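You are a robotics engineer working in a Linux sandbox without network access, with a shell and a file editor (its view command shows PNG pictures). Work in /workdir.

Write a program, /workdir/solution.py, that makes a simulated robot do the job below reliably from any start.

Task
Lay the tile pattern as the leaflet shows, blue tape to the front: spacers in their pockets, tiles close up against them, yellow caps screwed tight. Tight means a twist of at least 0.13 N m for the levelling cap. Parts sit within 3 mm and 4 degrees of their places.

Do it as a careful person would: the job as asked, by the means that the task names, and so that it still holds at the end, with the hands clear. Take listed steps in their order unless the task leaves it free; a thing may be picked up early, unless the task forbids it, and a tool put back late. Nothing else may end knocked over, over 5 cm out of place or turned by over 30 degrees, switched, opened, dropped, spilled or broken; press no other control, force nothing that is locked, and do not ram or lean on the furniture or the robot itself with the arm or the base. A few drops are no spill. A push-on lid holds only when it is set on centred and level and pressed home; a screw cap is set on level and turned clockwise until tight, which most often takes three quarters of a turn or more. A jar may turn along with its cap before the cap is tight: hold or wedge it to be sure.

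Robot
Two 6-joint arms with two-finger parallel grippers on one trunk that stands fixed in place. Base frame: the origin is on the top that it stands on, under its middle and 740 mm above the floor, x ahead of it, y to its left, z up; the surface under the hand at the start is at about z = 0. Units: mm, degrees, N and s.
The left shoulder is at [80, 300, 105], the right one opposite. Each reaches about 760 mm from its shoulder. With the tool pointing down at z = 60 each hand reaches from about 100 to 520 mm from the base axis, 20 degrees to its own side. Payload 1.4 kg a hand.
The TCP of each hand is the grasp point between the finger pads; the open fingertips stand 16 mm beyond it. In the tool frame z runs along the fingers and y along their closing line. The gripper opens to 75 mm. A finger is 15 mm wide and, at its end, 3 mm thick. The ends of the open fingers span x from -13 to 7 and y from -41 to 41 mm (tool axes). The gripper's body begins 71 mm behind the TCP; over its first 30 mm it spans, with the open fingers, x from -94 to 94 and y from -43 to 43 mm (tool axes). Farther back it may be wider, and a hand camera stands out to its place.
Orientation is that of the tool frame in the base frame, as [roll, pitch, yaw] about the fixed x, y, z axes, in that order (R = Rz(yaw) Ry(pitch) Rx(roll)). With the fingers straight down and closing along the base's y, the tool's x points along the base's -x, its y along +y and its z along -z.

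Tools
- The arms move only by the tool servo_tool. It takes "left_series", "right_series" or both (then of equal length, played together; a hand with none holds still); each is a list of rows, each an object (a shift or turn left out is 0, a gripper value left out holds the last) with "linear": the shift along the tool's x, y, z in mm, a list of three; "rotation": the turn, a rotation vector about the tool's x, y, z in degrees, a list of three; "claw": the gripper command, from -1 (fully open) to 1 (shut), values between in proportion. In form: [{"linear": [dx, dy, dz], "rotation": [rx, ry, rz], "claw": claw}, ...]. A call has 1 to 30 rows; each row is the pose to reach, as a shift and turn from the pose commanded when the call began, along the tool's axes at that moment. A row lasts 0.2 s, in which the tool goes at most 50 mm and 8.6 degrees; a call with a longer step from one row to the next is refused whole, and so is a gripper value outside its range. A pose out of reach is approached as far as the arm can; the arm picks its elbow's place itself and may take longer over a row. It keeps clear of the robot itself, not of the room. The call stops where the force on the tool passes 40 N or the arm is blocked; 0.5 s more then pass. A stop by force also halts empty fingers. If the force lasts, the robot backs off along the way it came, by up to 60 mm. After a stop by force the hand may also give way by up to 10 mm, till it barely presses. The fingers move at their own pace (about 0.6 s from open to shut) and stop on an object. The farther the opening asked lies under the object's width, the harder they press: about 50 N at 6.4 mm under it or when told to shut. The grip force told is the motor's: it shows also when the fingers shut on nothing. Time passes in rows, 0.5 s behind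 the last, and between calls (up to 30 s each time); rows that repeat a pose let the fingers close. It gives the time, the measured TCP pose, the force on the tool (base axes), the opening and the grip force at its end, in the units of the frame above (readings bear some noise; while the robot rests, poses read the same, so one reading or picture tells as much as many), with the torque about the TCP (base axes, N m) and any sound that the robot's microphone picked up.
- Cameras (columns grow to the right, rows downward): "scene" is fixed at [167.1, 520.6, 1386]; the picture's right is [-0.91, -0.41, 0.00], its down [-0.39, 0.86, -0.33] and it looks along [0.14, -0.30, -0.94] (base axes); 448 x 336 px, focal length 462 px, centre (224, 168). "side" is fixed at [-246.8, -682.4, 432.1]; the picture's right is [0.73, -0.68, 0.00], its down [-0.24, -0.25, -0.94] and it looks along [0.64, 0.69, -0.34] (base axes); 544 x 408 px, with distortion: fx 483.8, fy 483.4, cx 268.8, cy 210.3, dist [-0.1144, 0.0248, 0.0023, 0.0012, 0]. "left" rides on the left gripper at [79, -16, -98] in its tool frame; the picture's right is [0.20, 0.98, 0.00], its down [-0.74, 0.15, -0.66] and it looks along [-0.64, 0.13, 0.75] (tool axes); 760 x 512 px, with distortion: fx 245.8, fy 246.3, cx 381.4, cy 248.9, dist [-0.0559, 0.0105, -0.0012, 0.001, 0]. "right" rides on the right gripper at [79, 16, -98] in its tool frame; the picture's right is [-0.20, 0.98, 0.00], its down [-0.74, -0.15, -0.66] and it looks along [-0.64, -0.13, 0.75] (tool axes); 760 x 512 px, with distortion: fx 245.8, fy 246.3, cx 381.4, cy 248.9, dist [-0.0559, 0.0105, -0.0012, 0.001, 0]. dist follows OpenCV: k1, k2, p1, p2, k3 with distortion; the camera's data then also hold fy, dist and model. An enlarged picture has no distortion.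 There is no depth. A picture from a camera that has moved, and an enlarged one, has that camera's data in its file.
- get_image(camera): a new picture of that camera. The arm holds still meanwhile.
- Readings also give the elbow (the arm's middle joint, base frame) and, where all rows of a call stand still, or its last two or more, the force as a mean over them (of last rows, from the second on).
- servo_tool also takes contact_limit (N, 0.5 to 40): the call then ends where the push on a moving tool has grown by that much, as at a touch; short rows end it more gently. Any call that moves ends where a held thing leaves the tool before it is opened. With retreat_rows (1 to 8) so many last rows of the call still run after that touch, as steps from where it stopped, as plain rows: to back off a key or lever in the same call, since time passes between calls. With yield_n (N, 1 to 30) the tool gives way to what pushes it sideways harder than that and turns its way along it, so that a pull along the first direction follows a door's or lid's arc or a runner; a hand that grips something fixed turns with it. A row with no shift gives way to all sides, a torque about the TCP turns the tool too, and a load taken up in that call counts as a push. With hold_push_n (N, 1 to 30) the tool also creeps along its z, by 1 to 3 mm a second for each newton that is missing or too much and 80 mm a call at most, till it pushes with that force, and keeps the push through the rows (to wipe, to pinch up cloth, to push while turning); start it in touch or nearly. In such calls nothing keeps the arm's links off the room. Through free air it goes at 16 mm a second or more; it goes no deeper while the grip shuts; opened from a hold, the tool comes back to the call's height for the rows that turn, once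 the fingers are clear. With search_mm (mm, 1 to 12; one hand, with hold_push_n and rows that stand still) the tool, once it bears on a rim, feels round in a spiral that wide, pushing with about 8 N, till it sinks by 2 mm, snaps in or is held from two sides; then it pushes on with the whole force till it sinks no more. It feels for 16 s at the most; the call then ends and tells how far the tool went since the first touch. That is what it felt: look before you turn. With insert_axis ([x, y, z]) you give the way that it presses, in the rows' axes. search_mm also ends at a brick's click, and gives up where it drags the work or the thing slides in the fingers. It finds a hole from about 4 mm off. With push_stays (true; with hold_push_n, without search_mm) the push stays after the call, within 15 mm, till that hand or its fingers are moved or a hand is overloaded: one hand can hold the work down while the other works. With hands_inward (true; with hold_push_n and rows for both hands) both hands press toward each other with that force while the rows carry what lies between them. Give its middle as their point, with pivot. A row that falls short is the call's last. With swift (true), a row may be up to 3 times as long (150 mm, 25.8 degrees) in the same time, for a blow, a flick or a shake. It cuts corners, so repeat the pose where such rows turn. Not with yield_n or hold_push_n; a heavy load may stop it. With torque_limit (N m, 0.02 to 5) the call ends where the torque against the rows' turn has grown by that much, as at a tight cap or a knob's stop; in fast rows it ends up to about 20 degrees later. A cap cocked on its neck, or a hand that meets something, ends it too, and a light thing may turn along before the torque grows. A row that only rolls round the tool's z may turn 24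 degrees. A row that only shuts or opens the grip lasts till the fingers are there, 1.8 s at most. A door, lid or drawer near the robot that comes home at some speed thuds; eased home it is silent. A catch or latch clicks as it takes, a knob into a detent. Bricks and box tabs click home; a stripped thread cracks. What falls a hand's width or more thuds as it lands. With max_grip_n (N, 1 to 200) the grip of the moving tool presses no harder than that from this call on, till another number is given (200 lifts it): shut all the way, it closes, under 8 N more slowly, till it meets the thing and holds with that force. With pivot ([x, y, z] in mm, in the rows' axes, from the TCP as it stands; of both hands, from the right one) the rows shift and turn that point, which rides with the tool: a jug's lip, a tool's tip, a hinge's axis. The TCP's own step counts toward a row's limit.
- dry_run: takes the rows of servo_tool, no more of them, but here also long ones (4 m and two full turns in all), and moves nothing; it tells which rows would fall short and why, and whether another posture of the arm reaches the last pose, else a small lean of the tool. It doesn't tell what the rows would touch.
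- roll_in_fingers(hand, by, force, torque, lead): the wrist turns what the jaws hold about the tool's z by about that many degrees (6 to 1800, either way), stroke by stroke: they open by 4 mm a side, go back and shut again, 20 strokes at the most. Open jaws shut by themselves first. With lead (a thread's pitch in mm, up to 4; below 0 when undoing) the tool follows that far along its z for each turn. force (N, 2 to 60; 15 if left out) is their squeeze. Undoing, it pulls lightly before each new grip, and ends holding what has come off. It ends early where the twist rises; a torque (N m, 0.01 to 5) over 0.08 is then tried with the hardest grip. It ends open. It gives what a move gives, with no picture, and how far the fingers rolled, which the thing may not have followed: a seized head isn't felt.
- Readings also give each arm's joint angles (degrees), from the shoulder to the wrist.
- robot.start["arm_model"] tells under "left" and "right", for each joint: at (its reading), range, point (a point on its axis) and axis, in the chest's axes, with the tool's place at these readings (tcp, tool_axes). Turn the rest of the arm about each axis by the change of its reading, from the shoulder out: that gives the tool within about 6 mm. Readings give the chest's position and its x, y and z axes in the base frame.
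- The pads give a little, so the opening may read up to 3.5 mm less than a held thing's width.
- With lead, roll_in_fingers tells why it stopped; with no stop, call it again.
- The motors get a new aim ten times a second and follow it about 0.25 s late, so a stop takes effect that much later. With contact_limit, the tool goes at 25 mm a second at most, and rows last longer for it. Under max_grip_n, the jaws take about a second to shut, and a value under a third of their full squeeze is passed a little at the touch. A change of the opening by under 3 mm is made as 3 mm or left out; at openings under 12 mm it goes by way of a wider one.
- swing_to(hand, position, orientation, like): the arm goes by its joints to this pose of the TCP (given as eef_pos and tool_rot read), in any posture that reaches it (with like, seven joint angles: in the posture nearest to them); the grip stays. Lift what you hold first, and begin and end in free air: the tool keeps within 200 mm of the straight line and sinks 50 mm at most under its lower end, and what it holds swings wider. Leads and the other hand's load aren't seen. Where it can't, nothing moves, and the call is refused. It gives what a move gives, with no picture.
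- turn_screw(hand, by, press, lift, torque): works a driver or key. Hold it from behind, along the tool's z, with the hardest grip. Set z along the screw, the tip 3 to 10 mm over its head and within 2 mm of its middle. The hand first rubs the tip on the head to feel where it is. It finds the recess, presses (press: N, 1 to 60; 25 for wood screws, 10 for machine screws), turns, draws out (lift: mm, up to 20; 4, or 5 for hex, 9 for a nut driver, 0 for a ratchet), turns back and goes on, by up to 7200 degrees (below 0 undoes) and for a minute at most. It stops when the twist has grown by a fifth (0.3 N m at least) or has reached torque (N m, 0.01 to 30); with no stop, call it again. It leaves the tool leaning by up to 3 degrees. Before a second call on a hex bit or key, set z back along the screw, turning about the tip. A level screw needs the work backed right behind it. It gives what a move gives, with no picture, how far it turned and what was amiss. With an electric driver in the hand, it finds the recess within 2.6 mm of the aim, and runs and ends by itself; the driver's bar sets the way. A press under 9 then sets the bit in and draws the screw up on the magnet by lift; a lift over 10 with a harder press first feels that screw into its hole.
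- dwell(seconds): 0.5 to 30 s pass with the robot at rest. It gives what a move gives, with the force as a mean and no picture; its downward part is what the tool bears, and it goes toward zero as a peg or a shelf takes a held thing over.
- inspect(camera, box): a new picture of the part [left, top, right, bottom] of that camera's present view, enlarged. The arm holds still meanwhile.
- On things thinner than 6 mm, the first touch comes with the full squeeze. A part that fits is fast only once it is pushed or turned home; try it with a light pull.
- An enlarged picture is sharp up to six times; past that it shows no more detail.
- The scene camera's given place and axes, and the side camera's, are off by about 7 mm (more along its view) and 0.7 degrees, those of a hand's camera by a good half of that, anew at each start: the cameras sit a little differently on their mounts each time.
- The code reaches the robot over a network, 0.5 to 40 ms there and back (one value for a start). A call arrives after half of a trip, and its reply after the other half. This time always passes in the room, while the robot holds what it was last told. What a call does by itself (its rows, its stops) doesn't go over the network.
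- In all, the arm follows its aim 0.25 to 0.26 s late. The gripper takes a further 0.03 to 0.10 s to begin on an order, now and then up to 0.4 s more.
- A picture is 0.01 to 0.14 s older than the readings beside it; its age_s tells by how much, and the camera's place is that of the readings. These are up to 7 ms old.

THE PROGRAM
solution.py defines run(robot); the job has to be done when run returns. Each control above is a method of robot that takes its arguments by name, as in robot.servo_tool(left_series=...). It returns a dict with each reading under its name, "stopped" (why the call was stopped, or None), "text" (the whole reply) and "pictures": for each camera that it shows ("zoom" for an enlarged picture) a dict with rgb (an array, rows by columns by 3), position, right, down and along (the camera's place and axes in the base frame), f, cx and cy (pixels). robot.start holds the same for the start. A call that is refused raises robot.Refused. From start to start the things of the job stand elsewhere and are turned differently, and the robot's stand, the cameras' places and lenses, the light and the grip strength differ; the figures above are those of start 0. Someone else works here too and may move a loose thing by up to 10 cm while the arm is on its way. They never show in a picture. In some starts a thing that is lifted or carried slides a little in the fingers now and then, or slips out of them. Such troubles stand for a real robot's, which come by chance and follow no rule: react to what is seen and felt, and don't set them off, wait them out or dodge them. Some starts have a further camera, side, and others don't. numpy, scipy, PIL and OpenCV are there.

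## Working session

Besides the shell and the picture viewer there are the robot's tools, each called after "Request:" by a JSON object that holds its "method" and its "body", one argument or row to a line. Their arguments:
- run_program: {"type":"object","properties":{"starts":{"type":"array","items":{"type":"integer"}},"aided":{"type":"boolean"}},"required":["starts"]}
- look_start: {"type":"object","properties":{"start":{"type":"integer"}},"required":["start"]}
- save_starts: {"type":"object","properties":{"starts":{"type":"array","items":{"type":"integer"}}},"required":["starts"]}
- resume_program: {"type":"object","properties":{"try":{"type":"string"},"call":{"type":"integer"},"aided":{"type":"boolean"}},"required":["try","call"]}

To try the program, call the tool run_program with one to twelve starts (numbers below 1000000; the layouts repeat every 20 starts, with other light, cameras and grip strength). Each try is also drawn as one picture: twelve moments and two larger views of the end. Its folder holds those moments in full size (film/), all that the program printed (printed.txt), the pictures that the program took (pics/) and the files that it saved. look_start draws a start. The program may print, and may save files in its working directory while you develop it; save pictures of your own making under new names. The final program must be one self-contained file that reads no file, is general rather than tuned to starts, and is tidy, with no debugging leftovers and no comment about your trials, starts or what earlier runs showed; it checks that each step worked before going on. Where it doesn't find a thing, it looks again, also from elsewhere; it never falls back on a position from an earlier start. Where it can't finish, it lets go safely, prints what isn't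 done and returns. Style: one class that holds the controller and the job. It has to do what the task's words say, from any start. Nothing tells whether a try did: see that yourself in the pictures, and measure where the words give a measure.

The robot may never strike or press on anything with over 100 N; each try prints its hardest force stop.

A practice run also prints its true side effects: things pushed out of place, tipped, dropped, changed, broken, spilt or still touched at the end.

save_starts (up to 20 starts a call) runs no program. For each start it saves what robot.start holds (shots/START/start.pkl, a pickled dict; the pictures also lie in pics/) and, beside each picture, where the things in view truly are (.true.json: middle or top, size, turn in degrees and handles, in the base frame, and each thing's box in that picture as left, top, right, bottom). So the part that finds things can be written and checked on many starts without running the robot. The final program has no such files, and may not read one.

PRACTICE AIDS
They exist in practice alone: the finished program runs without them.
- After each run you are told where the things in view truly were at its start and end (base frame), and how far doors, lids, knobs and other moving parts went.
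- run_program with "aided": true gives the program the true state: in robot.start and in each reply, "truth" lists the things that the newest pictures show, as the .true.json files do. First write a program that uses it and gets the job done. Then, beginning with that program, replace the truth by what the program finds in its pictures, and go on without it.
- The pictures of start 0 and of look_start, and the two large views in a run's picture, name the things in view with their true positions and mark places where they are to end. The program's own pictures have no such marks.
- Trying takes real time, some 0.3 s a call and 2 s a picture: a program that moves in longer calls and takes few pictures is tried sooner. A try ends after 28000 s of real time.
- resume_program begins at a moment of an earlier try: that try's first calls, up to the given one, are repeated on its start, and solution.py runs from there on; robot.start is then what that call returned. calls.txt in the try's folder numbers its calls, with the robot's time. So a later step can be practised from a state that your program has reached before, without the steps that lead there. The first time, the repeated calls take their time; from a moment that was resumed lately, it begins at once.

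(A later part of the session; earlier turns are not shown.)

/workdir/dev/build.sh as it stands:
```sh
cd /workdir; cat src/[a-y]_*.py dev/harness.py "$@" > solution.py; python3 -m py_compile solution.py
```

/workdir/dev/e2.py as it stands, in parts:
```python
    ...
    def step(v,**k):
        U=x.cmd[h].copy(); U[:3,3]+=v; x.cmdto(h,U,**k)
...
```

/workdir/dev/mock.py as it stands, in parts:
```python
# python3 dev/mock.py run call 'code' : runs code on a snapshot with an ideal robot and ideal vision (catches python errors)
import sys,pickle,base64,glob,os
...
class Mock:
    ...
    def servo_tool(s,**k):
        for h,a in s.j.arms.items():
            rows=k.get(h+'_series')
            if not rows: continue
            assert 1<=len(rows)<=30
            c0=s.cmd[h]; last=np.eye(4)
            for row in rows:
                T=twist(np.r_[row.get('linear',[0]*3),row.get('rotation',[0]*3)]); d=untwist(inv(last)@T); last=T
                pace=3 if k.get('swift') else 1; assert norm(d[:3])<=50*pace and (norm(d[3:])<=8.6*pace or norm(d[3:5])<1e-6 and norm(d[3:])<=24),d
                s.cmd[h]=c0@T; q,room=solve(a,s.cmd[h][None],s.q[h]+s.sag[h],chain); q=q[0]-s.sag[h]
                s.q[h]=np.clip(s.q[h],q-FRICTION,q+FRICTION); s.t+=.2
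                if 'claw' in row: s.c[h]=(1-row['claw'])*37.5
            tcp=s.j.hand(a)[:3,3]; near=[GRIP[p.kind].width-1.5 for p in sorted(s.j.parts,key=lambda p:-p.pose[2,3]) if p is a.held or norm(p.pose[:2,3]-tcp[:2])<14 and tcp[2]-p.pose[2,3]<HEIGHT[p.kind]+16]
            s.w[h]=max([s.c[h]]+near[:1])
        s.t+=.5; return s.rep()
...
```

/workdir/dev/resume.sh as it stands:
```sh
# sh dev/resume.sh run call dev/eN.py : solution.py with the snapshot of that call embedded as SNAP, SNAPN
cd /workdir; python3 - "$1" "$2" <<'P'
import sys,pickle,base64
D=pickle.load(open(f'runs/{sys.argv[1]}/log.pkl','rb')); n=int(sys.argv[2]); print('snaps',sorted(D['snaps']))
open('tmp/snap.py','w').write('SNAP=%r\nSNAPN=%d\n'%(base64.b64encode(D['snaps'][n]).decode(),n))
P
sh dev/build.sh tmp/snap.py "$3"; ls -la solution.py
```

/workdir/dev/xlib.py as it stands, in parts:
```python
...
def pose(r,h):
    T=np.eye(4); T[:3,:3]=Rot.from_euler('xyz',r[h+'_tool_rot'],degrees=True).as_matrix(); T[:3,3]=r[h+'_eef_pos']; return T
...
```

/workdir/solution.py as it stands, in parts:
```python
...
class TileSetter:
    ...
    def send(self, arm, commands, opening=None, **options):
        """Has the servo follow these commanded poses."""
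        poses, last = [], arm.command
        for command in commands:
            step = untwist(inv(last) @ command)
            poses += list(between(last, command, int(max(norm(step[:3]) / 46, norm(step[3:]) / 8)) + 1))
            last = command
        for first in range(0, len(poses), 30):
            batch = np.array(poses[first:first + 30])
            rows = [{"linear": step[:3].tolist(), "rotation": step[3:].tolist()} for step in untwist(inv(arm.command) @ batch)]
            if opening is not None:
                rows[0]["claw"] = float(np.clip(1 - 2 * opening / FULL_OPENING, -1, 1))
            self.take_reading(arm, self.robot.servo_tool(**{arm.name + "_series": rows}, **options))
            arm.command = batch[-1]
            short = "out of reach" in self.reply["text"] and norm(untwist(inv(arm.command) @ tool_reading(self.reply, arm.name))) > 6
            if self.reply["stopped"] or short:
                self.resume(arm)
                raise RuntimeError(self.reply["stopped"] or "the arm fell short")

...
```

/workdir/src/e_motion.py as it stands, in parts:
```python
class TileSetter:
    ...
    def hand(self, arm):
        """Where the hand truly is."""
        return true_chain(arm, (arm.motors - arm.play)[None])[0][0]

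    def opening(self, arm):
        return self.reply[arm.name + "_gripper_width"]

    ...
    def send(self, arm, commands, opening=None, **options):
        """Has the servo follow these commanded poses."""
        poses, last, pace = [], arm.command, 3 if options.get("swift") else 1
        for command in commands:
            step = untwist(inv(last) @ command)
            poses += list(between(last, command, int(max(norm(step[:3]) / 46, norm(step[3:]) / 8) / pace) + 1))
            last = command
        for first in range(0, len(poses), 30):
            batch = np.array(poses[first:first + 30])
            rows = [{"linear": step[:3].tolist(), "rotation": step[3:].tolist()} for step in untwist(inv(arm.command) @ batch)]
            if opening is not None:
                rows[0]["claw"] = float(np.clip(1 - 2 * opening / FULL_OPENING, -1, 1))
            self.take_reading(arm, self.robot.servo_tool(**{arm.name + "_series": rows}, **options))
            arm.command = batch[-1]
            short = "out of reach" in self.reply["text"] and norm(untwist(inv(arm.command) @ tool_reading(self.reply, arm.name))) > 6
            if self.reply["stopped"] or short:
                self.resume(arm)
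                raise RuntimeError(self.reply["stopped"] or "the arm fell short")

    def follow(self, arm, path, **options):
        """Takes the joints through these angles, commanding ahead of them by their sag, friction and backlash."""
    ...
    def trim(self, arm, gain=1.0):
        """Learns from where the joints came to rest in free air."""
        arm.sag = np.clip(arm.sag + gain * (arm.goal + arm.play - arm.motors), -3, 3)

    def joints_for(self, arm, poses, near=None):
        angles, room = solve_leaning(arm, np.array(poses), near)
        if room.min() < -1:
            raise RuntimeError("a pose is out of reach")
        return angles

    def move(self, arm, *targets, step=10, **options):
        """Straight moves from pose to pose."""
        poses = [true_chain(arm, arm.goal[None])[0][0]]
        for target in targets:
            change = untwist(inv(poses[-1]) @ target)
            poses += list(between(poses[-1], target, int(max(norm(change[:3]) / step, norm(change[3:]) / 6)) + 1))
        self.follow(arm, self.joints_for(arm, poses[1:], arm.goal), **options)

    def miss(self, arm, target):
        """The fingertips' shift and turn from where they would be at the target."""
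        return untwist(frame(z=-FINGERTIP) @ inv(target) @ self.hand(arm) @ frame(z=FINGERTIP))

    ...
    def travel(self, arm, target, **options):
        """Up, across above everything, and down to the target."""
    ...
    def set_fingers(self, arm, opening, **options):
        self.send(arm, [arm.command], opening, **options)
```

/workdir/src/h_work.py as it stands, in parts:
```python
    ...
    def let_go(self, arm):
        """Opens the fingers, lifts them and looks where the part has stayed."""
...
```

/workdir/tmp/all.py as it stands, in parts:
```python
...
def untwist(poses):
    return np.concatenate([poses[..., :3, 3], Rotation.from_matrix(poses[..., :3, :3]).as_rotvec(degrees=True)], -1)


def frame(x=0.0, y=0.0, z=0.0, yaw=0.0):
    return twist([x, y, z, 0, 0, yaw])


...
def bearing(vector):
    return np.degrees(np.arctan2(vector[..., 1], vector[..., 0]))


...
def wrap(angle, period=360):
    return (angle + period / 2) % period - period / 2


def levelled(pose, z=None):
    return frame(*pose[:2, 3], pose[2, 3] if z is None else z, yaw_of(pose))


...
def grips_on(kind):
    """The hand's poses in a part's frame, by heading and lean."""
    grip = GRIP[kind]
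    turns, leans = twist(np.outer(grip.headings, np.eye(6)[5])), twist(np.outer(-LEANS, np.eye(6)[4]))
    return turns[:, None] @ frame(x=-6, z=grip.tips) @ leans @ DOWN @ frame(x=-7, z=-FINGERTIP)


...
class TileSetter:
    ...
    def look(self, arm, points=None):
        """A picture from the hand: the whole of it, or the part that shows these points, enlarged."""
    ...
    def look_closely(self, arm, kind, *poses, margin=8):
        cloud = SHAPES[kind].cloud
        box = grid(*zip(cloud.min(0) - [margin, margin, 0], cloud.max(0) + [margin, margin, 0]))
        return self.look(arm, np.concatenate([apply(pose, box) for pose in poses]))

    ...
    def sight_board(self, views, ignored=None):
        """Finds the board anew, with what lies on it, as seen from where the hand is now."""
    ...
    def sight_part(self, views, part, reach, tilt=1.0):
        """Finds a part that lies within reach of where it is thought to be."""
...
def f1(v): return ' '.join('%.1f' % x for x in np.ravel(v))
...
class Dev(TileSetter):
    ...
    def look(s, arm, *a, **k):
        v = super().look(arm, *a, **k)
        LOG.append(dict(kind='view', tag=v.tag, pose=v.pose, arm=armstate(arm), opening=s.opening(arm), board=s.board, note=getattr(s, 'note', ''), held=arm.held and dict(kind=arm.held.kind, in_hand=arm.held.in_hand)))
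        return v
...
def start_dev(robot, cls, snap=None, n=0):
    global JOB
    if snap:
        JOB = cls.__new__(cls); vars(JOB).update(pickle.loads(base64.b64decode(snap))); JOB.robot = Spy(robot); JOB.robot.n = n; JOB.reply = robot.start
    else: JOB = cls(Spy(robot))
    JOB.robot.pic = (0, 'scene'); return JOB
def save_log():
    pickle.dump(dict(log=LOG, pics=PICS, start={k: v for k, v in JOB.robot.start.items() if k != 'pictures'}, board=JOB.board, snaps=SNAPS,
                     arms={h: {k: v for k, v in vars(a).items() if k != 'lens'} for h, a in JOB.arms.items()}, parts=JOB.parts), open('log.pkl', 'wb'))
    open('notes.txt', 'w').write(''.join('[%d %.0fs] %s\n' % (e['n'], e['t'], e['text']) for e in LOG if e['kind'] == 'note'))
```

```bash
cd /workdir; for s in 5 11; do grep -v survey runs/016_start$s/notes.txt | sed 's/sight q.*inhand/in/; s/| board/| b/; s/-0\.0 /0 /g; s/0\.0 /0 /g; s/| F.*//' | cut -c1-420; done
```

```text
[23 41s] bring spacer 334.0 -315.6 right cost 0 lean 0 to 52.0 -27.0 -4.0 
[26 48s]   aim x1 -0.1 1.5 0.8 -0.3 0 0.0
[27 50s]   took; seen off 0.4 -0.7 -0.9 -0.2 0 -0.1 width 6.1
[30 56s]   in 0 0.3 0 0.1 0.5 0.5 | b -0.5 0.4 -0.1 0 0 0 | off -0.8 -2.1 12.4 -0.2 0.8 0.3 
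[32 60s]   aim x2 -0.3 0.8 -1.3 -0.3 -0.1 -0.1
[33 61s]   lower (7, -4, 6.4) calls 1 -0.4 -0.1 0.4 0.1 0.3 0.2 F 1.0 0.9 4.6
[37 64s]   check q 0.88 0.76 52.0 -26.8 -3.4 -0.1 0.1 0.1
[37 64s]   done 0 0.2 0 0.1 0.0
[40 72s]   aim x1 -0.2 0.7 0.5 -0.2 0 -0.2
[41 74s]   took; seen off 2.0 -0.8 -0.4 -0.3 0.1 0 width 22.9
[41 74s] cap F -1.2 0.7 0.8 T -0.04 -0.02 0.00 w 22.9
[41 74s] headings -104.0 -89.0 -74.0 -59.0 -44.0 -29.0 -14.0 1.0 16.0 31.0 46.0 61.0 76.0 91.0 106.0 121.0
[44 79s]   in 0.3 0.4 0 0.2 0.3 0 | b 1.0 2.3 1.0 0.2 0.2 -0.1 | off 2.1 4.1 34.2 0.6 0.4 0.4 
[48 86s]   aim x4 0.6 0.2 0.9 0 0 -0.1
[49 88s]   lower (30, 19, 4.5) calls 1 -0.4 -0.3 19.3 -0.1 -0.1 0 F 0.8 1.5 1.4
[50 88s] DOWN 16 h 15.4 F -0.1 -0.3 0.3 T -0.02 0.02 -0.01 w 22.3 
[51 89s] DOWN 12 h 10.5 F -3.0 -2.8 -1.4 T 0.01 -0.01 -0.01 w 22.3 
[52 90s] DOWN 8 h 10.2 F 1.6 0.5 3.5 T 0.03 0.05 0.00 w 22.3 
[53 91s] DOWN 4 h 9.9 F 1.5 2.4 7.7 T 0.00 0.06 0.01 w 22.3 
[55 91s]   in 0 0 0 0.1 0 0 | b -0.4 0 -0.1 0.1 0.1 0 | off -0.8 -0.5 10.1 0.3 -0.2 0.1 
[56 93s] TURN 0 1 -0.5 0.8 10.2 F -1.6 -1.2 0.1 T 0.02 -0.05 0.07 w 22.3 
[57 95s] TURN 0 2 -0.6 0.8 9.7 F -2.8 -2.2 -0.2 T 0.03 -0.03 0.01 w 22.3 
[58 96s] TURN 0 3 0.2 1.0 9.6 F -0.8 1.3 0.8 T -0.02 0.04 0.06 w 22.3 
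[59 98s] TURN 0 4 0.2 0.7 9.5 F -1.0 0.1 0.2 T 0.00 0.04 0.05 w 22.3 
[60 100s] TURN 0 5 0.3 0.9 9.1 F 0.9 1.7 0.5 T 0.01 0.03 0.03 w 22.3 
[65 109s] TURN 1 1 -0.6 0.5 8.3 F -1.2 -1.4 0.7 T 0.01 0.00 0.05 w 23.6 
[66 111s] TURN 1 2 -0.5 1.1 7.6 F -1.7 -1.8 -0.4 T 0.01 0.01 0.05 w 23.6 
[67 112s] TURN 1 3 0.3 1.3 7.7 F 1.2 2.3 1.1 T -0.02 0.04 0.08 w 23.6 
[68 114s] TURN 1 4 0.5 1.3 7.5 F 2.9 3.3 1.2 T 0.01 0.07 0.07 w 23.6 
[69 116s] TURN 1 5 0.9 1.3 6.9 F 1.1 1.7 0.9 T -0.03 -0.03 0.04 w 23.6 
[74 125s] TURN 2 1 0.6 0.9 7.4 F 0.2 -0.2 -0.5 T -0.01 0.02 0.05 w 23.6 
[75 127s] TURN 2 2 0.9 0.5 6.1 F -2.1 -1.3 0.4 T -0.02 0.03 0.05 w 23.6 
[76 128s] TURN 2 3 0.7 0.8 5.3 F 3.3 4.0 1.4 T -0.02 0.05 0.07 w 23.6 
[77 130s] TURN 2 4 0.6 0.4 5.6 F 2.6 3.3 0.8 T 0.00 0.02 0.05 w 23.6 
[78 131s] TURN 2 5 0.9 0.5 5.0 F 0.4 1.3 0.5 T 0.01 0.06 0.01 w 23.6 
[83 141s] TURN 3 1 -0.1 0.6 5.0 F -0.9 -1.6 -0.3 T -0.02 0.03 0.06 w 22.3 
[84 142s] TURN 3 2 0.3 0.9 5.1 F 1.9 2.8 0.9 T -0.06 0.03 0.04 w 22.3 
[85 144s] TURN 3 3 0.3 0.6 4.7 F 2.5 3.9 1.6 T -0.03 0.06 0.07 w 22.3 
[86 145s] TURN 3 4 0.5 0.9 4.2 F 1.8 1.9 0 T 0.03 0.03 0.05 w 22.3 
[87 147s] TURN 3 5 0.2 1.4 3.5 F -3.1 -1.2 0.6 T 0.05 0.01 0.06 w 22.3 
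[92 156s] TURN 4 1 0.3 0.1 4.5 F 0.3 2.4 1.6 T -0.04 -0.02 0.01 w 23.6 
[93 158s] TURN 4 2 -0.3 0.9 3.4 F -2.6 -0.6 1.1 T -0.04 0.02 0.05 w 23.6 
[94 159s] TURN 4 3 0.4 0.6 3.6 F 3.1 2.3 1.0 T -0.04 0.06 0.07 w 23.6 
[95 161s] TURN 4 4 -0.1 0.4 2.9 F 0.6 1.8 0.6 T 0.03 0.00 0.08 w 23.6 
[96 162s] TURN 4 5 0.5 0.9 2.8 F 0.4 0.5 0.6 T 0.03 -0.03 0.06 w 23.6 
[23 42s] bring spacer 366.6 -262.9 right cost 0 lean 0 to -52.0 -27.0 -4.0 
[26 49s]   aim x1 -0.2 0.6 0.4 0 0.1 -0.1
[27 50s]   took; seen off -0.5 0.5 -0.3 -0.3 0.1 -0.3 width 6.1
[30 54s]   in 0.7 0.1 -0.2 -0.3 -0.1 0.1 | b 0.6 0.2 0.2 0.2 -0.1 -0.1 | off -1.7 0.7 11.7 -0.2 0.1 0.1 
[31 57s]   aim x1 0.8 -0.4 -0.9 0 0 -0.3
[32 58s]   lower (7, -4, 6.4) calls 1 -0.7 0.3 0.9 0.2 0.1 0.3 F 0.2 0.9 4.8
[36 61s]   check q 0.72 0.82 -51.9 -27.4 -3.5 0 0.1 0.1
[36 61s]   done 0.1 -0.4 0 0.1 0.0
[39 67s]   aim x1 -1.1 0.4 0.9 -0.1 0.2 -0.2
[40 68s]   took; seen off 0 2.0 0.2 -0.2 0.2 0 width 23.7
[40 68s] cap F 0 0.3 0.3 T -0.02 0.03 0.01 w 23.7
[40 68s] headings -67.0 -52.0 -37.0 -22.0 -7.0 8.0 23.0 38.0 53.0 68.0 83.0 98.0 113.0 -112.0 -97.0 -82.0
[43 75s]   in -0.5 0.1 0 0.1 0.2 0 | b 3.2 0.1 0 0.3 0.1 -0.2 | off 2.2 1.8 32.8 0.7 0.4 0.3 
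[44 77s]   aim x1 0.6 -0.6 0.3 -0.1 0 -0.2
[45 78s]   lower (30, 19, 4.5) calls 1 -0.2 0 19.1 -0.1 -0.1 0.2 F 0.2 0 1.6
[46 79s] DOWN 16 h 16.6 F 1.2 1.2 1.2 T -0.04 -0.01 0.05 w 23.7 
[47 80s] DOWN 12 h 11.8 F -0.3 -3.4 -0.6 T 0.02 0.01 -0.01 w 23.7 
[48 81s] DOWN 8 h 10.4 F 0.5 0.8 3.8 T -0.04 0.02 0.00 w 23.7 
[49 82s] DOWN 4 h 10.2 F 0.1 1.5 7.7 T -0.06 0.08 0.01 w 23.7 
[51 82s]   in 0 0 0.1 0.1 0 0 | b -1.0 1.3 0.5 0.1 -0.2 0.1 | off -0.2 -0.2 10.1 0 -0.2 0 
[52 145s] ROLL F 0.4 -0.5 1.0 T -0.02 0.05 -0.01 w 74.6 fingers rolled: 162.0 | strokes: 4
[52 145s]   at 4.2 0.9 6.2 -1.1 -0.2 176.1
[54 207s] ROLL F -0.1 -1.6 -0.3 T 0.03 -0.01 0.05 w 75.0 fingers rolled: 53.0 | strokes: 2
[54 207s]   at 6.5 -1.6 -1.8 -0.1 -0.4 175.0
[56 277s] ROLL F 0 -0.1 0.4 T -0.02 0.00 0.02 w 75.0 fingers rolled: 3.0 | strokes: 3
[56 277s]   at 5.5 -2.1 -7.2 0.3 1.6 -169.9
```

```bash
cd /workdir
python3 - <<'E'
def sub(f,a,b):
    s=open(f).read(); assert s.count(a)==1,(f,a,s.count(a)); open(f,'w').write(s.replace(a,b))
sub('src/e_motion.py','''        poses, last = [], arm.command
''','''        poses, last, pace = [], arm.command, 3 if options.get("swift") else 1
''')
sub('src/e_motion.py','int(max(norm(step[:3]) / 46, norm(step[3:]) / 8)) + 1','int(max(norm(step[:3]) / 46, norm(step[3:]) / 8) / pace) + 1')
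sub('dev/mock.py','assert norm(d[:3])<=50 and (norm(d[3:])<=8.6 or',"pace=3 if k.get('swift') else 1; assert norm(d[:3])<=50*pace and (norm(d[3:])<=8.6*pace or")
E
cat > dev/e11.py <<'E'
def run(robot):
    j=start_dev(robot,Dev,SNAP,SNAPN); a=j.arms['right']; N=j.note_
    def tail(): return ' | '.join(l for l in j.reply['text'].split('\n') if not l.startswith(('left','right','chest','t:')))
    def FT(): return 'F '+f1(j.reply['right_ft_force'])+' T %.2f %.2f %.2f'%tuple(j.reply['right_ft_torque'])+' w %.1f g %.0f'%(j.opening(a),j.reply['right_grip_force'])
    try:
        cap=a.held; j.let_go(a); spacer=[p for p in j.parts if p.slot][0]; home=levelled(inv(j.board)@spacer.pose,9)
        toward=bearing(cap.pose[:3,3]-a.foot); G=grips_on('cap')[0,0]
        def H(y,z): return frame(*(j.board@levelled(inv(j.board)@cap.pose))[:2,3],(j.board@home)[2,3]+z+2,toward+y)@G
        def path(ys,zs): return j.joints_for(a,[H(y,z) for y,z in zip(ys,zs)],a.goal)
        def yaw(): return wrap(bearing(j.hand(a)[:3,1])-90-toward)
        j.travel(a,H(100,35))
        for stroke in range(12):
            ok=j.sight_part([j.look_closely(a,'cap',cap.pose)],cap,5,tilt=2) ; j.sight_board([j.look(a)],cap) if 0 else None
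            z=(inv(j.board@home)@cap.pose)[2,3]; N('SEEN',ok,f1(untwist(inv(j.board@home)@cap.pose)))
            j.move(a,H(100,z)); j.set_fingers(a,0,max_grip_n=10); N(' grip',FT())
            ys=np.r_[98,94,88,80,np.arange(68,-101,-12)]
            try: j.follow(a,path(ys,z-1+(ys-100)*2.5/360),swift=True,torque_limit=0.15)
            except RuntimeError: N('STOPPED at %.0f'%yaw(),FT(),tail()); 
            N(' end %.0f'%yaw(),f1(j.miss(a,H(yaw(),z))),FT(),tail())
            if j.reply['stopped'] and z<3.5: break
            j.set_fingers(a,38); ys=np.linspace(yaw(),100,11)[1:]; j.follow(a,path(ys,[z]*10),swift=True); N(' back',a.goal+a.play-a.motors,FT()); j.trim(a,.4)
        for force in (10,20,200):
            j.set_fingers(a,38); ys=np.linspace(yaw(),60,11)[1:]; j.follow(a,path(ys,[z]*10),swift=True); N(' back',a.goal+a.play-a.motors,FT())
            ok=j.sight_part([j.look_closely(a,'cap',cap.pose)],cap,5,tilt=2); z=(inv(j.board@home)@cap.pose)[2,3]; N('SEEN',ok,f1(untwist(inv(j.board@home)@cap.pose)))
            j.set_fingers(a,0,max_grip_n=force); N(' grip',FT())
            for y in (1.5,3,5,7,10,14,20,28,38,50,65):
                j.follow(a,path([60-y],[z-1])); N('RAMP',force,y,'%.1f'%(60-yaw()),FT(),tail())
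        j.set_fingers(a,38); j.look_closely(a,'cap',cap.pose)
    except Exception: print(traceback.format_exc()[-700:])
    finally: save_log()
E
python3 dev/mock.py 016_start5 55 "start_dev=lambda *a:j; save_log=lambda:None; SNAP=SNAPN=0; exec(open('dev/e11.py').read()); run(m)" 'RAMP 200' | tail -5; sh dev/resume.sh 016_start5 55 dev/e11.py; sed -n 53,56p runs/016_start5/calls.txt
```

```text
[163 95s] RAMP 200 38 38.0 F 0.0 0.0 0.0 T 0.00 0.00 0.00 w 24.0 g 0 
[164 96s] RAMP 200 50 50.0 F 0.0 0.0 0.0 T 0.00 0.00 0.00 w 24.0 g 0 
[165 97s] RAMP 200 65 65.0 F 0.0 0.0 0.0 T 0.00 0.00 0.00 w 24.0 g 0 

end t 97 calls 167 cpu 1
snaps [48, 55]
-rw-r--r-- 1 agent agent 97499 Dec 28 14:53 solution.py
53 90.9 s servo_tool
54 90.9 s get_image
55 90.9 s inspect
56 93.3 s servo_tool
```

Request:
{"method": "resume_program", "body": {
  "try": "016_start5",
  "call": 55
}}

```text
start 5: the program ran to its end; ended at 213 s after 112 calls; force stops 0; side effects: none; picture: runs/017_start5/film.png
truly, at the start (base frame, mm): backer board middle [370.0, 40.0, 23.0], turned -90.0 degrees; glazed tile middle [370.0, 425.0, 23.0], turned -90.0 degrees; glazed tile middle [265.0, 295.0, 23.0], turned -90.0 degrees; glazed tile middle [370.0, -215.0, 23.0], turned -90.0 degrees; glazed tile middle [475.0, 295.0, 23.0], turned -90.0 degrees; glazed tile middle [475.0, -215.0, 23.0], turned -90.0 degrees; glazed tile middle [265.0, 425.0, 23.0], turned -90.0 degrees; glazed tile middle [265.0, -215.0, 23.0], turned -90.0 degrees; glazed tile middle [370.0, 295.0, 23.0], turned -90.0 degrees; glazed tile middle [475.0, 425.0, 23.0], turned -90.0 degrees; levelling spacer middle [250.0, -310.0, 32.0], turned -90.0 degrees; levelling spacer middle [330.0, -310.0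, 32.0], turned -90.0 degrees; levelling spacer middle [410.0, -310.0, 32.0], turned -90.0 degrees; levelling spacer middle [490.0, -310.0, 32.0], turned -90.0 degrees; levelling cap middle [235.0, -391.0, 24.0], turned -148.0 degrees; levelling cap middle [330.0, -372.0, 24.0], turned -90.0 degrees
truly, at the end (base frame, mm): backer board middle [370.0, 40.0, 23.0], turned -90.0 degrees; glazed tile middle [370.0, 425.0, 23.0], turned -90.0 degrees; glazed tile middle [265.0, 295.0, 23.0], turned -90.0 degrees; glazed tile middle [370.0, -215.0, 23.0], turned -90.0 degrees; glazed tile middle [475.0, 295.0, 23.0], turned -90.0 degrees; glazed tile middle [475.0, -215.0, 23.0], turned -90.0 degrees; glazed tile middle [265.0, 425.0, 23.0], turned -90.0 degrees; glazed tile middle [265.0, -215.0, 23.0], turned -90.0 degrees; glazed tile middle [370.0, 295.0, 23.0], turned -90.0 degrees; glazed tile middle [475.0, 425.0, 23.0], turned -90.0 degrees; levelling spacer middle [250.0, -310.0, 32.0], turned -90.0 degrees; levelling spacer middle [343.0, -12.0, 41.0], turned 178.0 degrees; levelling spacer middle [410.0, -310.0, 32.0], turned -90.0 degrees; levelling spacer middle [490.0, -310.0, 32.0], turned -90.0 degrees; levelling cap middle [235.0, -391.0, 24.0], turned -148.0 degrees; levelling cap middle [343.0, -12.0, 54.0], turned 177.0 degrees
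```

```bash
cd /workdir; d=$(ls -d runs/017* | head -1); echo $d; sed 's/-0\.0 /0 /g; s/0\.0 /0 /g' $d/notes.txt | cut -c1-260
```

```text
runs/017_start5
[59 93s]   check q 0.68 0.79 52.7 -26.5 19.4 0.3 0.2 -179.8
[61 96s] SEEN True 0.4 0.7 10.2 0 0.2 -179.9
[63 99s]  grip F 0.6 1.0 0.6 T 0.01 -0.01 0.02 w 24.1 g 14
[63 99s] STOPPED at 100 F 0.6 1.0 0.6 T 0.01 -0.01 0.02 w 24.1 g 14 
[63 99s]  end 100 0.5 0.2 2.2 -0.4 0.3 0 F 0.6 1.0 0.6 T 0.01 -0.01 0.02 w 24.1 g 14 
[65 102s]  back [-0.01 -0.29 -0.3   0.35 -0.27 -0.06] F -0.4 0.3 -0.8 T -0.05 0.01 0.01 w 38.2 g 0
[66 102s] SEEN True 0.8 0.9 10.5 -0.1 0.2 -179.9
[68 105s]  grip F 0.2 1.2 0.4 T -0.01 0.01 -0.02 w 24.4 g 11
[68 105s] STOPPED at 100 F 0.2 1.2 0.4 T -0.01 0.01 -0.02 w 24.4 g 11 
[68 105s]  end 100 1.9 0.4 0.2 -0.3 0.1 0 F 0.2 1.2 0.4 T -0.01 0.01 -0.02 w 24.4 g 11 
[70 109s]  back [ 0.21  0.24  0.16 -0.29 -0.09  0.02] F 1.2 1.5 -0.6 T 0.04 -0.03 -0.01 w 38.4 g 0
[71 109s] SEEN True -0.5 -0.6 9.9 -0.1 0.2 -179.9
[73 111s]  grip F 1.1 0.4 1.4 T -0.02 0.04 -0.02 w 24.3 g 10
[73 111s] STOPPED at 100 F 1.1 0.4 1.4 T -0.02 0.04 -0.02 w 24.3 g 10 
[73 111s]  end 100 0.2 0.7 -1.0 0.2 0.1 0 F 1.1 0.4 1.4 T -0.02 0.04 -0.02 w 24.3 g 10 
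[75 115s]  back [-0.17 -0.25  0.02  0.05 -0.17  0.02] F -0.2 0.5 -0.4 T 0.00 0.00 0.01 w 38.2 g 0
[76 115s] SEEN True -0.1 -0.1 10.7 -0.1 0.3 -179.9
[78 118s]  grip F 0 1.1 0.7 T -0.01 0.03 -0.01 w 24.3 g 10
[78 118s] STOPPED at 100 F 0 1.1 0.7 T -0.01 0.03 -0.01 w 24.3 g 10 
[78 118s]  end 100 0.5 0.6 -3.0 0.2 0.1 0 F 0 1.1 0.7 T -0.01 0.03 -0.01 w 24.3 g 10 
[80 121s]  back [ 0.08  0.45  0.22 -0.34 -0.1  -0.2 ] F -0.2 0.4 -0.3 T 0.02 0.01 0.04 w 38.2 g 0
[81 121s] SEEN True -0.1 -0.3 9.7 0 0.2 -179.9
[83 124s]  grip F 0.2 -0.3 0.8 T 0.00 -0.02 0.04 w 24.6 g 7
[83 124s] STOPPED at 100 F 0.2 -0.3 0.8 T 0.00 -0.02 0.04 w 24.6 g 7 
[83 124s]  end 100 0.8 1.1 -1.1 0.3 -0.1 0 F 0.2 -0.3 0.8 T 0.00 -0.02 0.04 w 24.6 g 7 
[85 127s]  back [ 0.13 -0.06 -0.24  0.44  0.11 -0.  ] F 1.3 0.1 -0.6 T 0.02 -0.01 0.02 w 37.6 g 0
[86 127s] SEEN True -0.5 -0.6 10.3 -0.1 0.2 -179.9
[88 130s]  grip F 0.3 -0.4 0.8 T 0.00 -0.01 0.02 w 24.1 g 13
[88 130s] STOPPED at 100 F 0.3 -0.4 0.8 T 0.00 -0.01 0.02 w 24.1 g 13 
[88 130s]  end 100 -0.3 -0.2 -3.6 0.2 -0.1 0 F 0.3 -0.4 0.8 T 0.00 -0.01 0.02 w 24.1 g 13 
[90 133s]  back [-0.21  0.3   0.09 -0.51  0.03  0.06] F -0.4 -0.3 -0.8 T 0.04 0.01 0.00 w 38.2 g 0
[91 133s] SEEN True -0.2 -0.2 10 0.1 0.2 -179.9
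[93 136s]  grip F -0.7 -0.7 -0.5 T -0.02 0.03 -0.02 w 24.4 g 7
[93 136s] STOPPED at 100 F -0.7 -0.7 -0.5 T -0.02 0.03 -0.02 w 24.4 g 7 
[93 136s]  end 100 0.5 -0.1 -0.3 0.2 -0.1 0 F -0.7 -0.7 -0.5 T -0.02 0.03 -0.02 w 24.4 g 7 
[95 139s]  back [ 0.14 -0.03  0.15  0.19  0.03 -0.04] F -0.6 -0.5 1.1 T -0.04 0.03 -0.02 w 38.5 g 0
[96 139s] SEEN True -0.1 -0.1 10.3 0 0.3 -179.9
[98 142s]  grip F 0.2 0.5 0 T 0.00 0.01 -0.01 w 24.4 g 10
[98 142s] STOPPED at 100 F 0.2 0.5 0 T 0.00 0.01 -0.01 w 24.4 g 10 
[98 142s]  end 100 0.2 0.1 1.1 -0.5 -0.1 0 F 0.2 0.5 0 T 0.00 0.01 -0.01 w 24.4 g 10 
[100 146s]  back [ 0.09 -0.51  0.08 -0.31  0.03  0.13] F 0.1 -0.4 0.6 T 0.02 0.01 -0.03 w 38.4 g 0
[101 146s] SEEN True -0.7 -0.4 10.5 -0.1 0.3 -179.9
[103 148s]  grip F 0.8 -0.6 -0.4 T -0.02 0.03 -0.03 w 24.8 g 6
[103 148s] STOPPED at 100 F 0.8 -0.6 -0.4 T -0.02 0.03 -0.03 w 24.8 g 6 
[103 148s]  end 100 0.3 1.2 2.4 -0.6 -0.1 0 F 0.8 -0.6 -0.4 T -0.02 0.03 -0.03 w 24.8 g 6 
[105 152s]  back [ 0.01 -0.38  0.04 -0.14  0.05  0.11] F 1.5 1.2 -0.5 T -0.01 -0.02 -0.02 w 37.6 g 0
[106 152s] SEEN True -0.1 -0.4 10.7 -0.2 0.3 -179.9
[108 154s]  grip F -0.1 1.2 0.4 T 0.04 -0.03 -0.03 w 24.3 g 13
[108 154s] STOPPED at 100 F -0.1 1.2 0.4 T 0.04 -0.03 -0.03 w 24.3 g 13 
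[108 154s]  end 100 -0.1 1.4 -2.7 0.2 0 0 F -0.1 1.2 0.4 T 0.04 -0.03 -0.03 w 24.3 g 13 
[110 158s]  back [ 0.08  0.32 -0.14  0.34 -0.01 -0.  ] F -0.2 -0.3 -0.7 T -0.01 0.00 0.04 w 38.2 g 0
[111 158s] SEEN True 0.1 -0.3 10.5 0 0.2 -179.9
[113 161s]  grip F -0.3 -0.5 -0.6 T 0.01 0.00 0.01 w 24.4 g 6
[113 161s] STOPPED at 100 F -0.3 -0.5 -0.6 T 0.01 0.00 0.01 w 24.4 g 6 
[113 161s]  end 100 0.1 -0.5 0.6 0.2 0.1 0 F -0.3 -0.5 -0.6 T 0.01 0.00 0.01 w 24.4 g 6 
[115 164s]  back [ 0.02 -0.03 -0.22  0.24  0.02 -0.03] F 0.1 0 1.2 T 0.00 -0.01 0.02 w 38.5 g 0
[116 164s] SEEN True -0.4 -0.6 10.5 -0.1 0.2 -179.9
[118 167s]  grip F -0.9 -2.6 0 T 0.05 0.01 -0.02 w 24.4 g 10
[118 167s] STOPPED at 100 F -0.9 -2.6 0 T 0.05 0.01 -0.02 w 24.4 g 10 
[118 167s]  end 100 0.2 1.1 0.7 -0.3 0.1 0 F -0.9 -2.6 0 T 0.05 0.01 -0.02 w 24.4 g 10 
[120 170s]  back [-0.13 -0.07  0.08 -0.15 -0.06 -0.04] F 0.1 -0.2 -0.6 T -0.01 -0.01 0.00 w 38.4 g 0
[122 173s]  back [-0.13  0.11 -0.01  0.05  0.41 -0.1 ] F -0.5 -1.0 0.2 T -0.01 -0.02 0.03 w 38.4 g 0
[123 173s] SEEN True 0.4 -0.8 10.2 0.2 0 -179.9
[124 175s]  grip F -2.2 -2.1 -0.2 T -0.04 0.02 0.01 w 24.1 g 13
[125 176s] RAMP 10 1.5 1.2 F 1.3 1.7 2.8 T -0.02 -0.01 0.04 w 23.8 g 12 
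[126 177s] RAMP 10 3 2.7 F -0.6 -1.5 -0.6 T 0.01 0.04 0.04 w 23.8 g 12 
[127 177s] RAMP 10 5 4.6 F -0.5 0.3 -0.1 T -0.02 0.01 0.03 w 23.8 g 12 
[128 178s] RAMP 10 7 6.7 F -1.2 -1.6 -0.1 T 0.00 -0.05 0.05 w 23.8 g 13 
[129 179s] RAMP 10 10 9.7 F 0.8 -0.8 -0.5 T 0.04 -0.02 0.05 w 23.8 g 13 
[130 180s] RAMP 10 14 13.8 F -0.1 -0.5 0.4 T -0.01 -0.01 0.05 w 23.8 g 12 
[131 180s] RAMP 10 20 20 F -3.9 -3.1 -1.0 T 0.01 -0.08 0.08 w 23.8 g 12 
[132 181s] RAMP 10 28 27.8 F 2.8 3.2 0.6 T 0.01 0.06 0.07 w 23.8 g 12 
[133 182s] RAMP 10 38 37.8 F 0.5 -1.1 1.0 T 0.02 0.01 0.06 w 23.8 g 13 
[134 183s] RAMP 10 50 49.8 F -1.4 -1.6 -0.1 T 0.04 -0.04 0.05 w 23.8 g 12 
[135 184s] RAMP 10 65 64.6 F 3.2 3.4 1.4 T 0.02 -0.02 0.05 w 23.8 g 13 
[137 188s]  back [-0.02  0.03  0.18 -0.35  0.5   0.13] F 2.0 2.4 2.0 T -0.01 0.01 -0.06 w 37.9 g 0
[138 188s] SEEN True -0.2 0.2 9.8 0.2 0.1 -179.9
[139 189s]  grip F -0.3 -0.1 -0.9 T 0.03 0.00 -0.03 w 22.9 g 18
[140 190s] RAMP 20 1.5 1.7 F -1.3 -0.5 1.4 T 0.05 0.02 0.00 w 22.9 g 17 
[141 191s] RAMP 20 3 2.7 F -3.1 -3.8 -0.2 T 0.08 0.03 0.03 w 22.9 g 17 
[142 192s] RAMP 20 5 4.9 F -0.8 -1.2 1.0 T 0.00 0.01 0.03 w 22.9 g 18 
[143 192s] RAMP 20 7 6.7 F -1.2 -1.8 0.6 T 0.04 -0.01 0.06 w 22.9 g 18 
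[144 193s] RAMP 20 10 9.7 F -1.0 -1.5 -0.1 T 0.07 -0.01 0.04 w 22.9 g 18 
[145 194s] RAMP 20 14 13.8 F -1.5 -2.2 0.1 T 0.05 -0.01 0.03 w 22.9 g 18 
[146 195s] RAMP 20 20 19.7 F -2.4 -3.0 -0.1 T 0.10 0.04 -0.01 w 22.9 g 18 
[147 196s] RAMP 20 28 27.8 F -2.6 -2.6 -0.1 T 0.04 -0.03 0.06 w 22.9 g 17 
[148 197s] RAMP 20 38 37.5 F -0.3 -1.0 0.6 T 0.02 0.01 0.05 w 22.9 g 18 
[149 198s] RAMP 20 50 49.7 F 1.2 1.4 0.1 T 0.02 -0.02 0.10 w 22.9 g 18 
[150 198s] RAMP 20 65 64.8 F 1.5 1.7 2.0 T 0.00 0.05 0.12 w 22.9 g 18 
[152 202s]  back [ 0.01 -0.02  0.4  -0.36  0.61  0.15] F 0.6 -0.6 -0.4 T -0.01 -0.02 -0.02 w 37.9 g 0
[153 202s] SEEN True -0.1 0 9.3 0.3 0.1 -179.9
[154 203s]  grip F 1.6 1.5 -0.6 T -0.04 -0.03 -0.01 w 23.8 g 52
[155 204s] RAMP 200 1.5 1.3 F -2.6 -1.4 0.8 T -0.05 0.00 0.04 w 23.8 g 52 
[156 204s] RAMP 200 3 2.6 F 0.4 0.8 0.8 T -0.04 0.01 0.04 w 23.8 g 52 
[157 205s] RAMP 200 5 4.9 F 3.3 2.6 2.1 T -0.04 0.07 0.08 w 23.8 g 52 
[158 206s] RAMP 200 7 6.4 F -0.2 -0.9 0.8 T -0.02 0.00 0.08 w 23.8 g 52 
[159 207s] RAMP 200 10 9.7 F -3.1 -4.6 -0.2 T 0.01 -0.01 0.07 w 23.8 g 52 
[160 207s] RAMP 200 14 13.6 F -1.5 -1.3 0.5 T 0.03 -0.07 0.10 w 23.8 g 52 
[161 208s] RAMP 200 20 19.7 F 3.4 3.5 3.2 T -0.04 0.09 0.08 w 23.8 g 51 
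[162 209s] RAMP 200 28 27.9 F -2.6 -2.9 -0.1 T 0.00 -0.04 0.07 w 23.8 g 52 
[163 210s] RAMP 200 38 37.8 F -3.1 -3.6 0.6 T 0.05 -0.02 0.08 w 23.8 g 52 
[164 211s] RAMP 200 50 49.6 F -2.8 -2.5 0.9 T 0.09 -0.01 0.05 w 23.8 g 52 
[165 212s] RAMP 200 65 64.9 F 1.3 1.8 2.4 T 0.02 0.00 0.06 w 23.8 g 52 
```

```bash
cd /workdir && sed -i 's/for y,z in zip(ys,zs)\],a.goal)/for y,z in zip(ys,zs)])/; s/j.move(a,H(100,z));/j.aim(a,H(100,z),2);/; s/            except RuntimeError: N(/            except RuntimeError as e: N(e,/' dev/e11.py && sed -i "s/N(' grip',FT())//; s/; N(' back',a.goal+a.play-a.motors,FT()); j.trim(a,.4)/; N(' back',f1(j.miss(a,H(100,z))))/; s/max_grip_n=10); *$/max_grip_n=10)/; s/max_grip_n=force); *$/max_grip_n=force)/; s/for force in (10,20,200):/for force in (10,20,200) if z<3.5 else ():/" dev/e11.py; python3 dev/mock.py 016_start5 55 "start_dev=lambda *a:j; save_log=lambda:None; SNAP=SNAPN=0; exec(open('dev/e11.py').read()); run(m)" '' | head -14; sh dev/resume.sh 016_start5 55 dev/e11.py
```

```text
[59 2s]   check q 0.80 0.80 52.8 -26.3 19.1 -0.3 -0.4 -179.8
[61 4s] SEEN True 0.8 0.5 10.1 -0.3 -0.4 -179.9
[62 6s]   aim x1 0.0 0.0 -0.0 0.0 0.0 0.0
[64 11s]  end -100 -0.0 -0.0 2.4 -0.0 0.0 -0.0 F 0.0 0.0 0.0 T 0.00 0.00 0.00 w 24.0 g 0 
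[66 14s]  back -0.0 0.0 0.0 -0.0 0.0 0.0
[67 14s] SEEN True 0.8 0.5 10.1 -0.3 -0.4 -179.9
[68 15s]   aim x1 0.0 0.0 -0.0 0.0 0.0 0.0
[70 20s]  end -100 -0.0 -0.0 2.4 -0.0 0.0 -0.0 F 0.0 0.0 0.0 T 0.00 0.00 0.00 w 24.0 g 0 
[72 24s]  back -0.0 0.0 0.0 -0.0 0.0 0.0
[73 24s] SEEN True 0.8 0.5 10.1 -0.3 -0.4 -179.9
[74 25s]   aim x1 0.0 0.0 -0.0 0.0 0.0 0.0
[76 30s]  end -100 -0.0 -0.0 2.4 -0.0 0.0 -0.0 F 0.0 0.0 0.0 T 0.00 0.00 0.00 w 24.0 g 0 
[78 33s]  back -0.0 0.0 0.0 -0.0 0.0 0.0
[79 33s] SEEN True 0.8 0.5 10.1 -0.3 -0.4 -179.9
snaps [48, 55]
-rw-r--r-- 1 agent agent 97464 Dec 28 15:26 solution.py
```

Request:
{"method": "resume_program", "body": {
  "try": "016_start5",
  "call": 55
}}

```text
start 5: the program ran to its end; ended at 238 s after 101 calls; force stops 0; side effects: none; picture: runs/018_start5/film.png
truly, at the start (base frame, mm): backer board middle [370.0, 40.0, 23.0], turned -90.0 degrees; glazed tile middle [370.0, 425.0, 23.0], turned -90.0 degrees; glazed tile middle [265.0, 295.0, 23.0], turned -90.0 degrees; glazed tile middle [370.0, -215.0, 23.0], turned -90.0 degrees; glazed tile middle [475.0, 295.0, 23.0], turned -90.0 degrees; glazed tile middle [475.0, -215.0, 23.0], turned -90.0 degrees; glazed tile middle [265.0, 425.0, 23.0], turned -90.0 degrees; glazed tile middle [265.0, -215.0, 23.0], turned -90.0 degrees; glazed tile middle [370.0, 295.0, 23.0], turned -90.0 degrees; glazed tile middle [475.0, 425.0, 23.0], turned -90.0 degrees; levelling spacer middle [250.0, -310.0, 32.0], turned -90.0 degrees; levelling spacer middle [330.0, -310.0, 32.0], turned -90.0 degrees; levelling spacer middle [410.0, -310.0, 32.0], turned -90.0 degrees; levelling spacer middle [490.0, -310.0, 32.0], turned -90.0 degrees; levelling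 cap middle [235.0, -391.0, 24.0], turned -148.0 degrees; levelling cap middle [330.0, -372.0, 24.0], turned -90.0 degrees
truly, at the end (base frame, mm): backer board middle [370.0, 40.0, 23.0], turned -90.0 degrees; glazed tile middle [370.0, 425.0, 23.0], turned -90.0 degrees; glazed tile middle [265.0, 295.0, 23.0], turned -90.0 degrees; glazed tile middle [370.0, -215.0, 23.0], turned -90.0 degrees; glazed tile middle [475.0, 295.0, 23.0], turned -90.0 degrees; glazed tile middle [475.0, -215.0, 23.0], turned -90.0 degrees; glazed tile middle [265.0, 425.0, 23.0], turned -90.0 degrees; glazed tile middle [265.0, -215.0, 23.0], turned -90.0 degrees; glazed tile middle [370.0, 295.0, 23.0], turned -90.0 degrees; glazed tile middle [475.0, 425.0, 23.0], turned -90.0 degrees; levelling spacer middle [250.0, -310.0, 32.0], turned -90.0 degrees; levelling spacer middle [341.0, -12.0, 43.0], turned 106.0 degrees; levelling spacer middle [410.0, -310.0, 32.0], turned -90.0 degrees; levelling spacer middle [490.0, -310.0, 32.0], turned -90.0 degrees; levelling cap middle [235.0, -391.0, 24.0], turned -148.0 degrees; levelling cap middle [340.0, -13.0, 48.0], turned -69.0 degrees
   STOP 109 stopped in row 9 (right hand): the torque grew by the amount asked; the commanded pose is now the measured one
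```

```bash
cd /workdir; d=$(ls -d runs/018* | head -1); echo $d; sed 's/-0\.0 /0 /g; s/0\.0 /0 /g; s/^\[[0-9]* /[/' $d/notes.txt | grep -v 'aim\|back' | cut -c1-200
```

```text
runs/018_start5
[93s]   check q 0.68 0.78 52.7 -26.5 19.4 0.3 0.2 -179.8
[96s] SEEN True 0.3 0.9 10.5 0 0.2 -179.9
[105s]  end -100 1.7 0.2 2.8 -0.1 0.2 0 F 1.6 2.0 -1.3 T 0.06 0.01 0.03 w 24.4 g 9 
[108s] SEEN True 0.3 0.5 9.4 0.1 0.3 -179.9
[119s]  end -100 2.0 -0.1 2.1 0.2 0.2 0 F 1.7 2.9 -0.3 T 0.01 0.01 0.09 w 22.8 g 12 
[122s] SEEN True 0.3 1.1 8.0 0 0.2 -179.9
[130s]  end -100 2.4 -0.5 2.3 0 0.4 0 F 2.4 2.7 0.4 T 0.03 0.01 0.04 w 24.4 g 8 
[134s] SEEN True -1.1 0.2 6.7 0 0.5 -179.9
[145s]  end -100 0.1 -0.4 2.9 -0.3 0 0 F 3.3 4.1 0.6 T -0.06 0.03 0.08 w 23.8 g 8 
[148s] SEEN True -0.3 0.8 5.4 0 0.3 -179.9
[157s]  end -100 0.9 -0.4 1.5 0.1 0.3 0 F -0.2 1.2 0.4 T 0.02 -0.02 0.05 w 22.9 g 7 
[160s] SEEN True -1.4 0.3 4.3 -0.2 0.4 -179.9
[169s]  end -100 0.1 -0.5 3.1 0.1 0.1 0 F 2.4 2.9 0.6 T -0.05 0.01 0.00 w 23.8 g 10 
[173s] SEEN True -0.7 0.6 2.7 0 0.4 -179.9
[182s]  end -100 1.1 -0.2 2.7 0 -0.1 0 F 1.6 2.6 -0.2 T -0.02 0.01 0.08 w 24.1 g 14 
[186s] SEEN True -0.6 0.4 1.8 -0.1 0.4 -179.9
[192s] stopped in row 9 (right hand): the torque grew by the amount asked; the commanded pose is now the measured one STOPPED at 32 F 0.3 1.3 0.7 T -0.05 0.01 0.04 w 22.8 g 12 stopped in row 9 (right 
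[192s]  end 32 0.1 0.4 2.5 0.1 0.3 0 F 0.3 1.3 0.7 T -0.05 0.01 0.04 w 22.8 g 12 stopped in row 9 (right hand): the torque grew by the amount asked; the commanded pose is now the measured one
[195s] SEEN True -0.1 -0.4 0.2 0.4 0 -179.9
[198s] RAMP 10 1.5 1.4 F 0.3 2.3 4.2 T -0.02 0.03 0.07 w 24.1 g 12 
[199s] RAMP 10 3 2.5 F -3.0 -2.6 -0.9 T -0.01 -0.01 0.11 w 24.1 g 12 
[200s] RAMP 10 5 4.5 F -1.5 -1.0 0.2 T 0.01 0.02 0.16 w 24.3 g 12 
[200s] RAMP 10 7 6.6 F 0.5 1.0 1.4 T 0.00 0.03 0.06 w 24.3 g 12 
[201s] RAMP 10 10 9.6 F 1.2 1.6 1.2 T -0.03 0.02 0.12 w 24.3 g 12 
[202s] RAMP 10 14 14.0 F -2.4 -2.0 0.7 T 0.00 -0.01 0.05 w 24.1 g 12 
[203s] RAMP 10 20 20.1 F -1.3 -1.0 -0.3 T 0.02 0.02 0.06 w 23.7 g 9 
[204s] RAMP 10 28 28.2 F -0.3 0.5 0.6 T -0.01 0.02 0.09 w 22.6 g 9 
[205s] RAMP 10 38 37.0 F -0.9 -1.2 0.3 T -0.03 0.02 0.20 w 23.2 g 13 
[206s] RAMP 10 50 49.5 F -0.7 -0.3 1.0 T 0.00 -0.02 0.14 w 24.1 g 12 
[208s] RAMP 10 65 65.2 F 0.5 0.3 1.8 T -0.05 -0.04 0.10 w 22.2 g 7 
[211s] SEEN True -0.5 0 0.8 0.2 0.4 -179.9
[214s] RAMP 20 1.5 2.0 F 0.4 0.1 0.7 T 0.03 0.01 0.00 w 24.1 g 18 
[215s] RAMP 20 3 3.0 F -0.1 -0.1 0 T -0.01 0.04 0.08 w 24.1 g 18 
[216s] RAMP 20 5 4.4 F -2.9 -3.7 0.7 T 0.02 -0.05 0.17 w 24.1 g 18 
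[216s] RAMP 20 7 6.3 F 2.7 1.6 0.7 T -0.04 0.03 0.17 w 24.1 g 18 
[217s] RAMP 20 10 9.5 F -1.7 -1.4 0 T 0.02 0.03 0.17 w 24.1 g 19 
[218s] RAMP 20 14 13.6 F -1.1 -3.3 -0.6 T 0.01 0.05 0.13 w 23.8 g 18 
[219s] RAMP 20 20 20 F -3.0 -3.4 0.6 T 0.04 0.03 0.02 w 23.2 g 20 
[220s] RAMP 20 28 28.0 F -2.1 -0.4 0.6 T 0.04 0.01 0.08 w 22.5 g 16 
[221s] RAMP 20 38 36.6 F -1.6 -2.5 -0.1 T 0.01 -0.04 0.25 w 22.5 g 16 
[222s] RAMP 20 50 48.3 F -0.1 0 1.0 T 0.00 -0.01 0.29 w 23.4 g 21 
[224s] RAMP 20 65 65.4 F 2.0 1.3 1.2 T -0.04 -0.08 -0.02 w 17.2 g 18 
[227s] SEEN True 2.9 0.2 3.9 -13.1 1.9 -179.4
[229s] RAMP 200 1.5 1.3 F -0.5 -0.6 -0.6 T 0.08 0.00 0.06 w 22.3 g 52 
[230s] RAMP 200 3 3.3 F -0.4 0.3 -0.7 T 0.00 -0.03 0.05 w 22.3 g 52 
[230s] RAMP 200 5 5.1 F 1.1 1.5 -0.1 T 0.03 0.02 0.03 w 22.3 g 52 
[231s] RAMP 200 7 7.0 F -1.3 -0.7 0.1 T 0.03 0.04 0.02 w 22.3 g 52 
[232s] RAMP 200 10 10.1 F -3.0 -2.6 -0.2 T 0.07 -0.02 0.05 w 22.3 g 51 
[233s] RAMP 200 14 14.0 F 0.3 1.2 1.8 T 0.03 0.02 0.03 w 22.3 g 52 
[233s] RAMP 200 20 20 F -1.2 -0.8 -0.1 T 0.05 -0.01 0.01 w 22.3 g 52 
[234s] RAMP 200 28 28.1 F -0.9 -0.4 0.3 T 0.01 -0.04 -0.01 w 22.3 g 52 
[235s] RAMP 200 38 38.0 F -3.4 -2.6 -1.1 T 0.08 -0.05 -0.02 w 22.3 g 52 
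[236s] RAMP 200 50 50.5 F 2.8 3.5 0.6 T 0.00 0.02 0.01 w 22.3 g 52 
[237s] RAMP 200 65 65.5 F 1.4 1.4 0 T 0.06 0.00 0.04 w 22.3 g 52 
```

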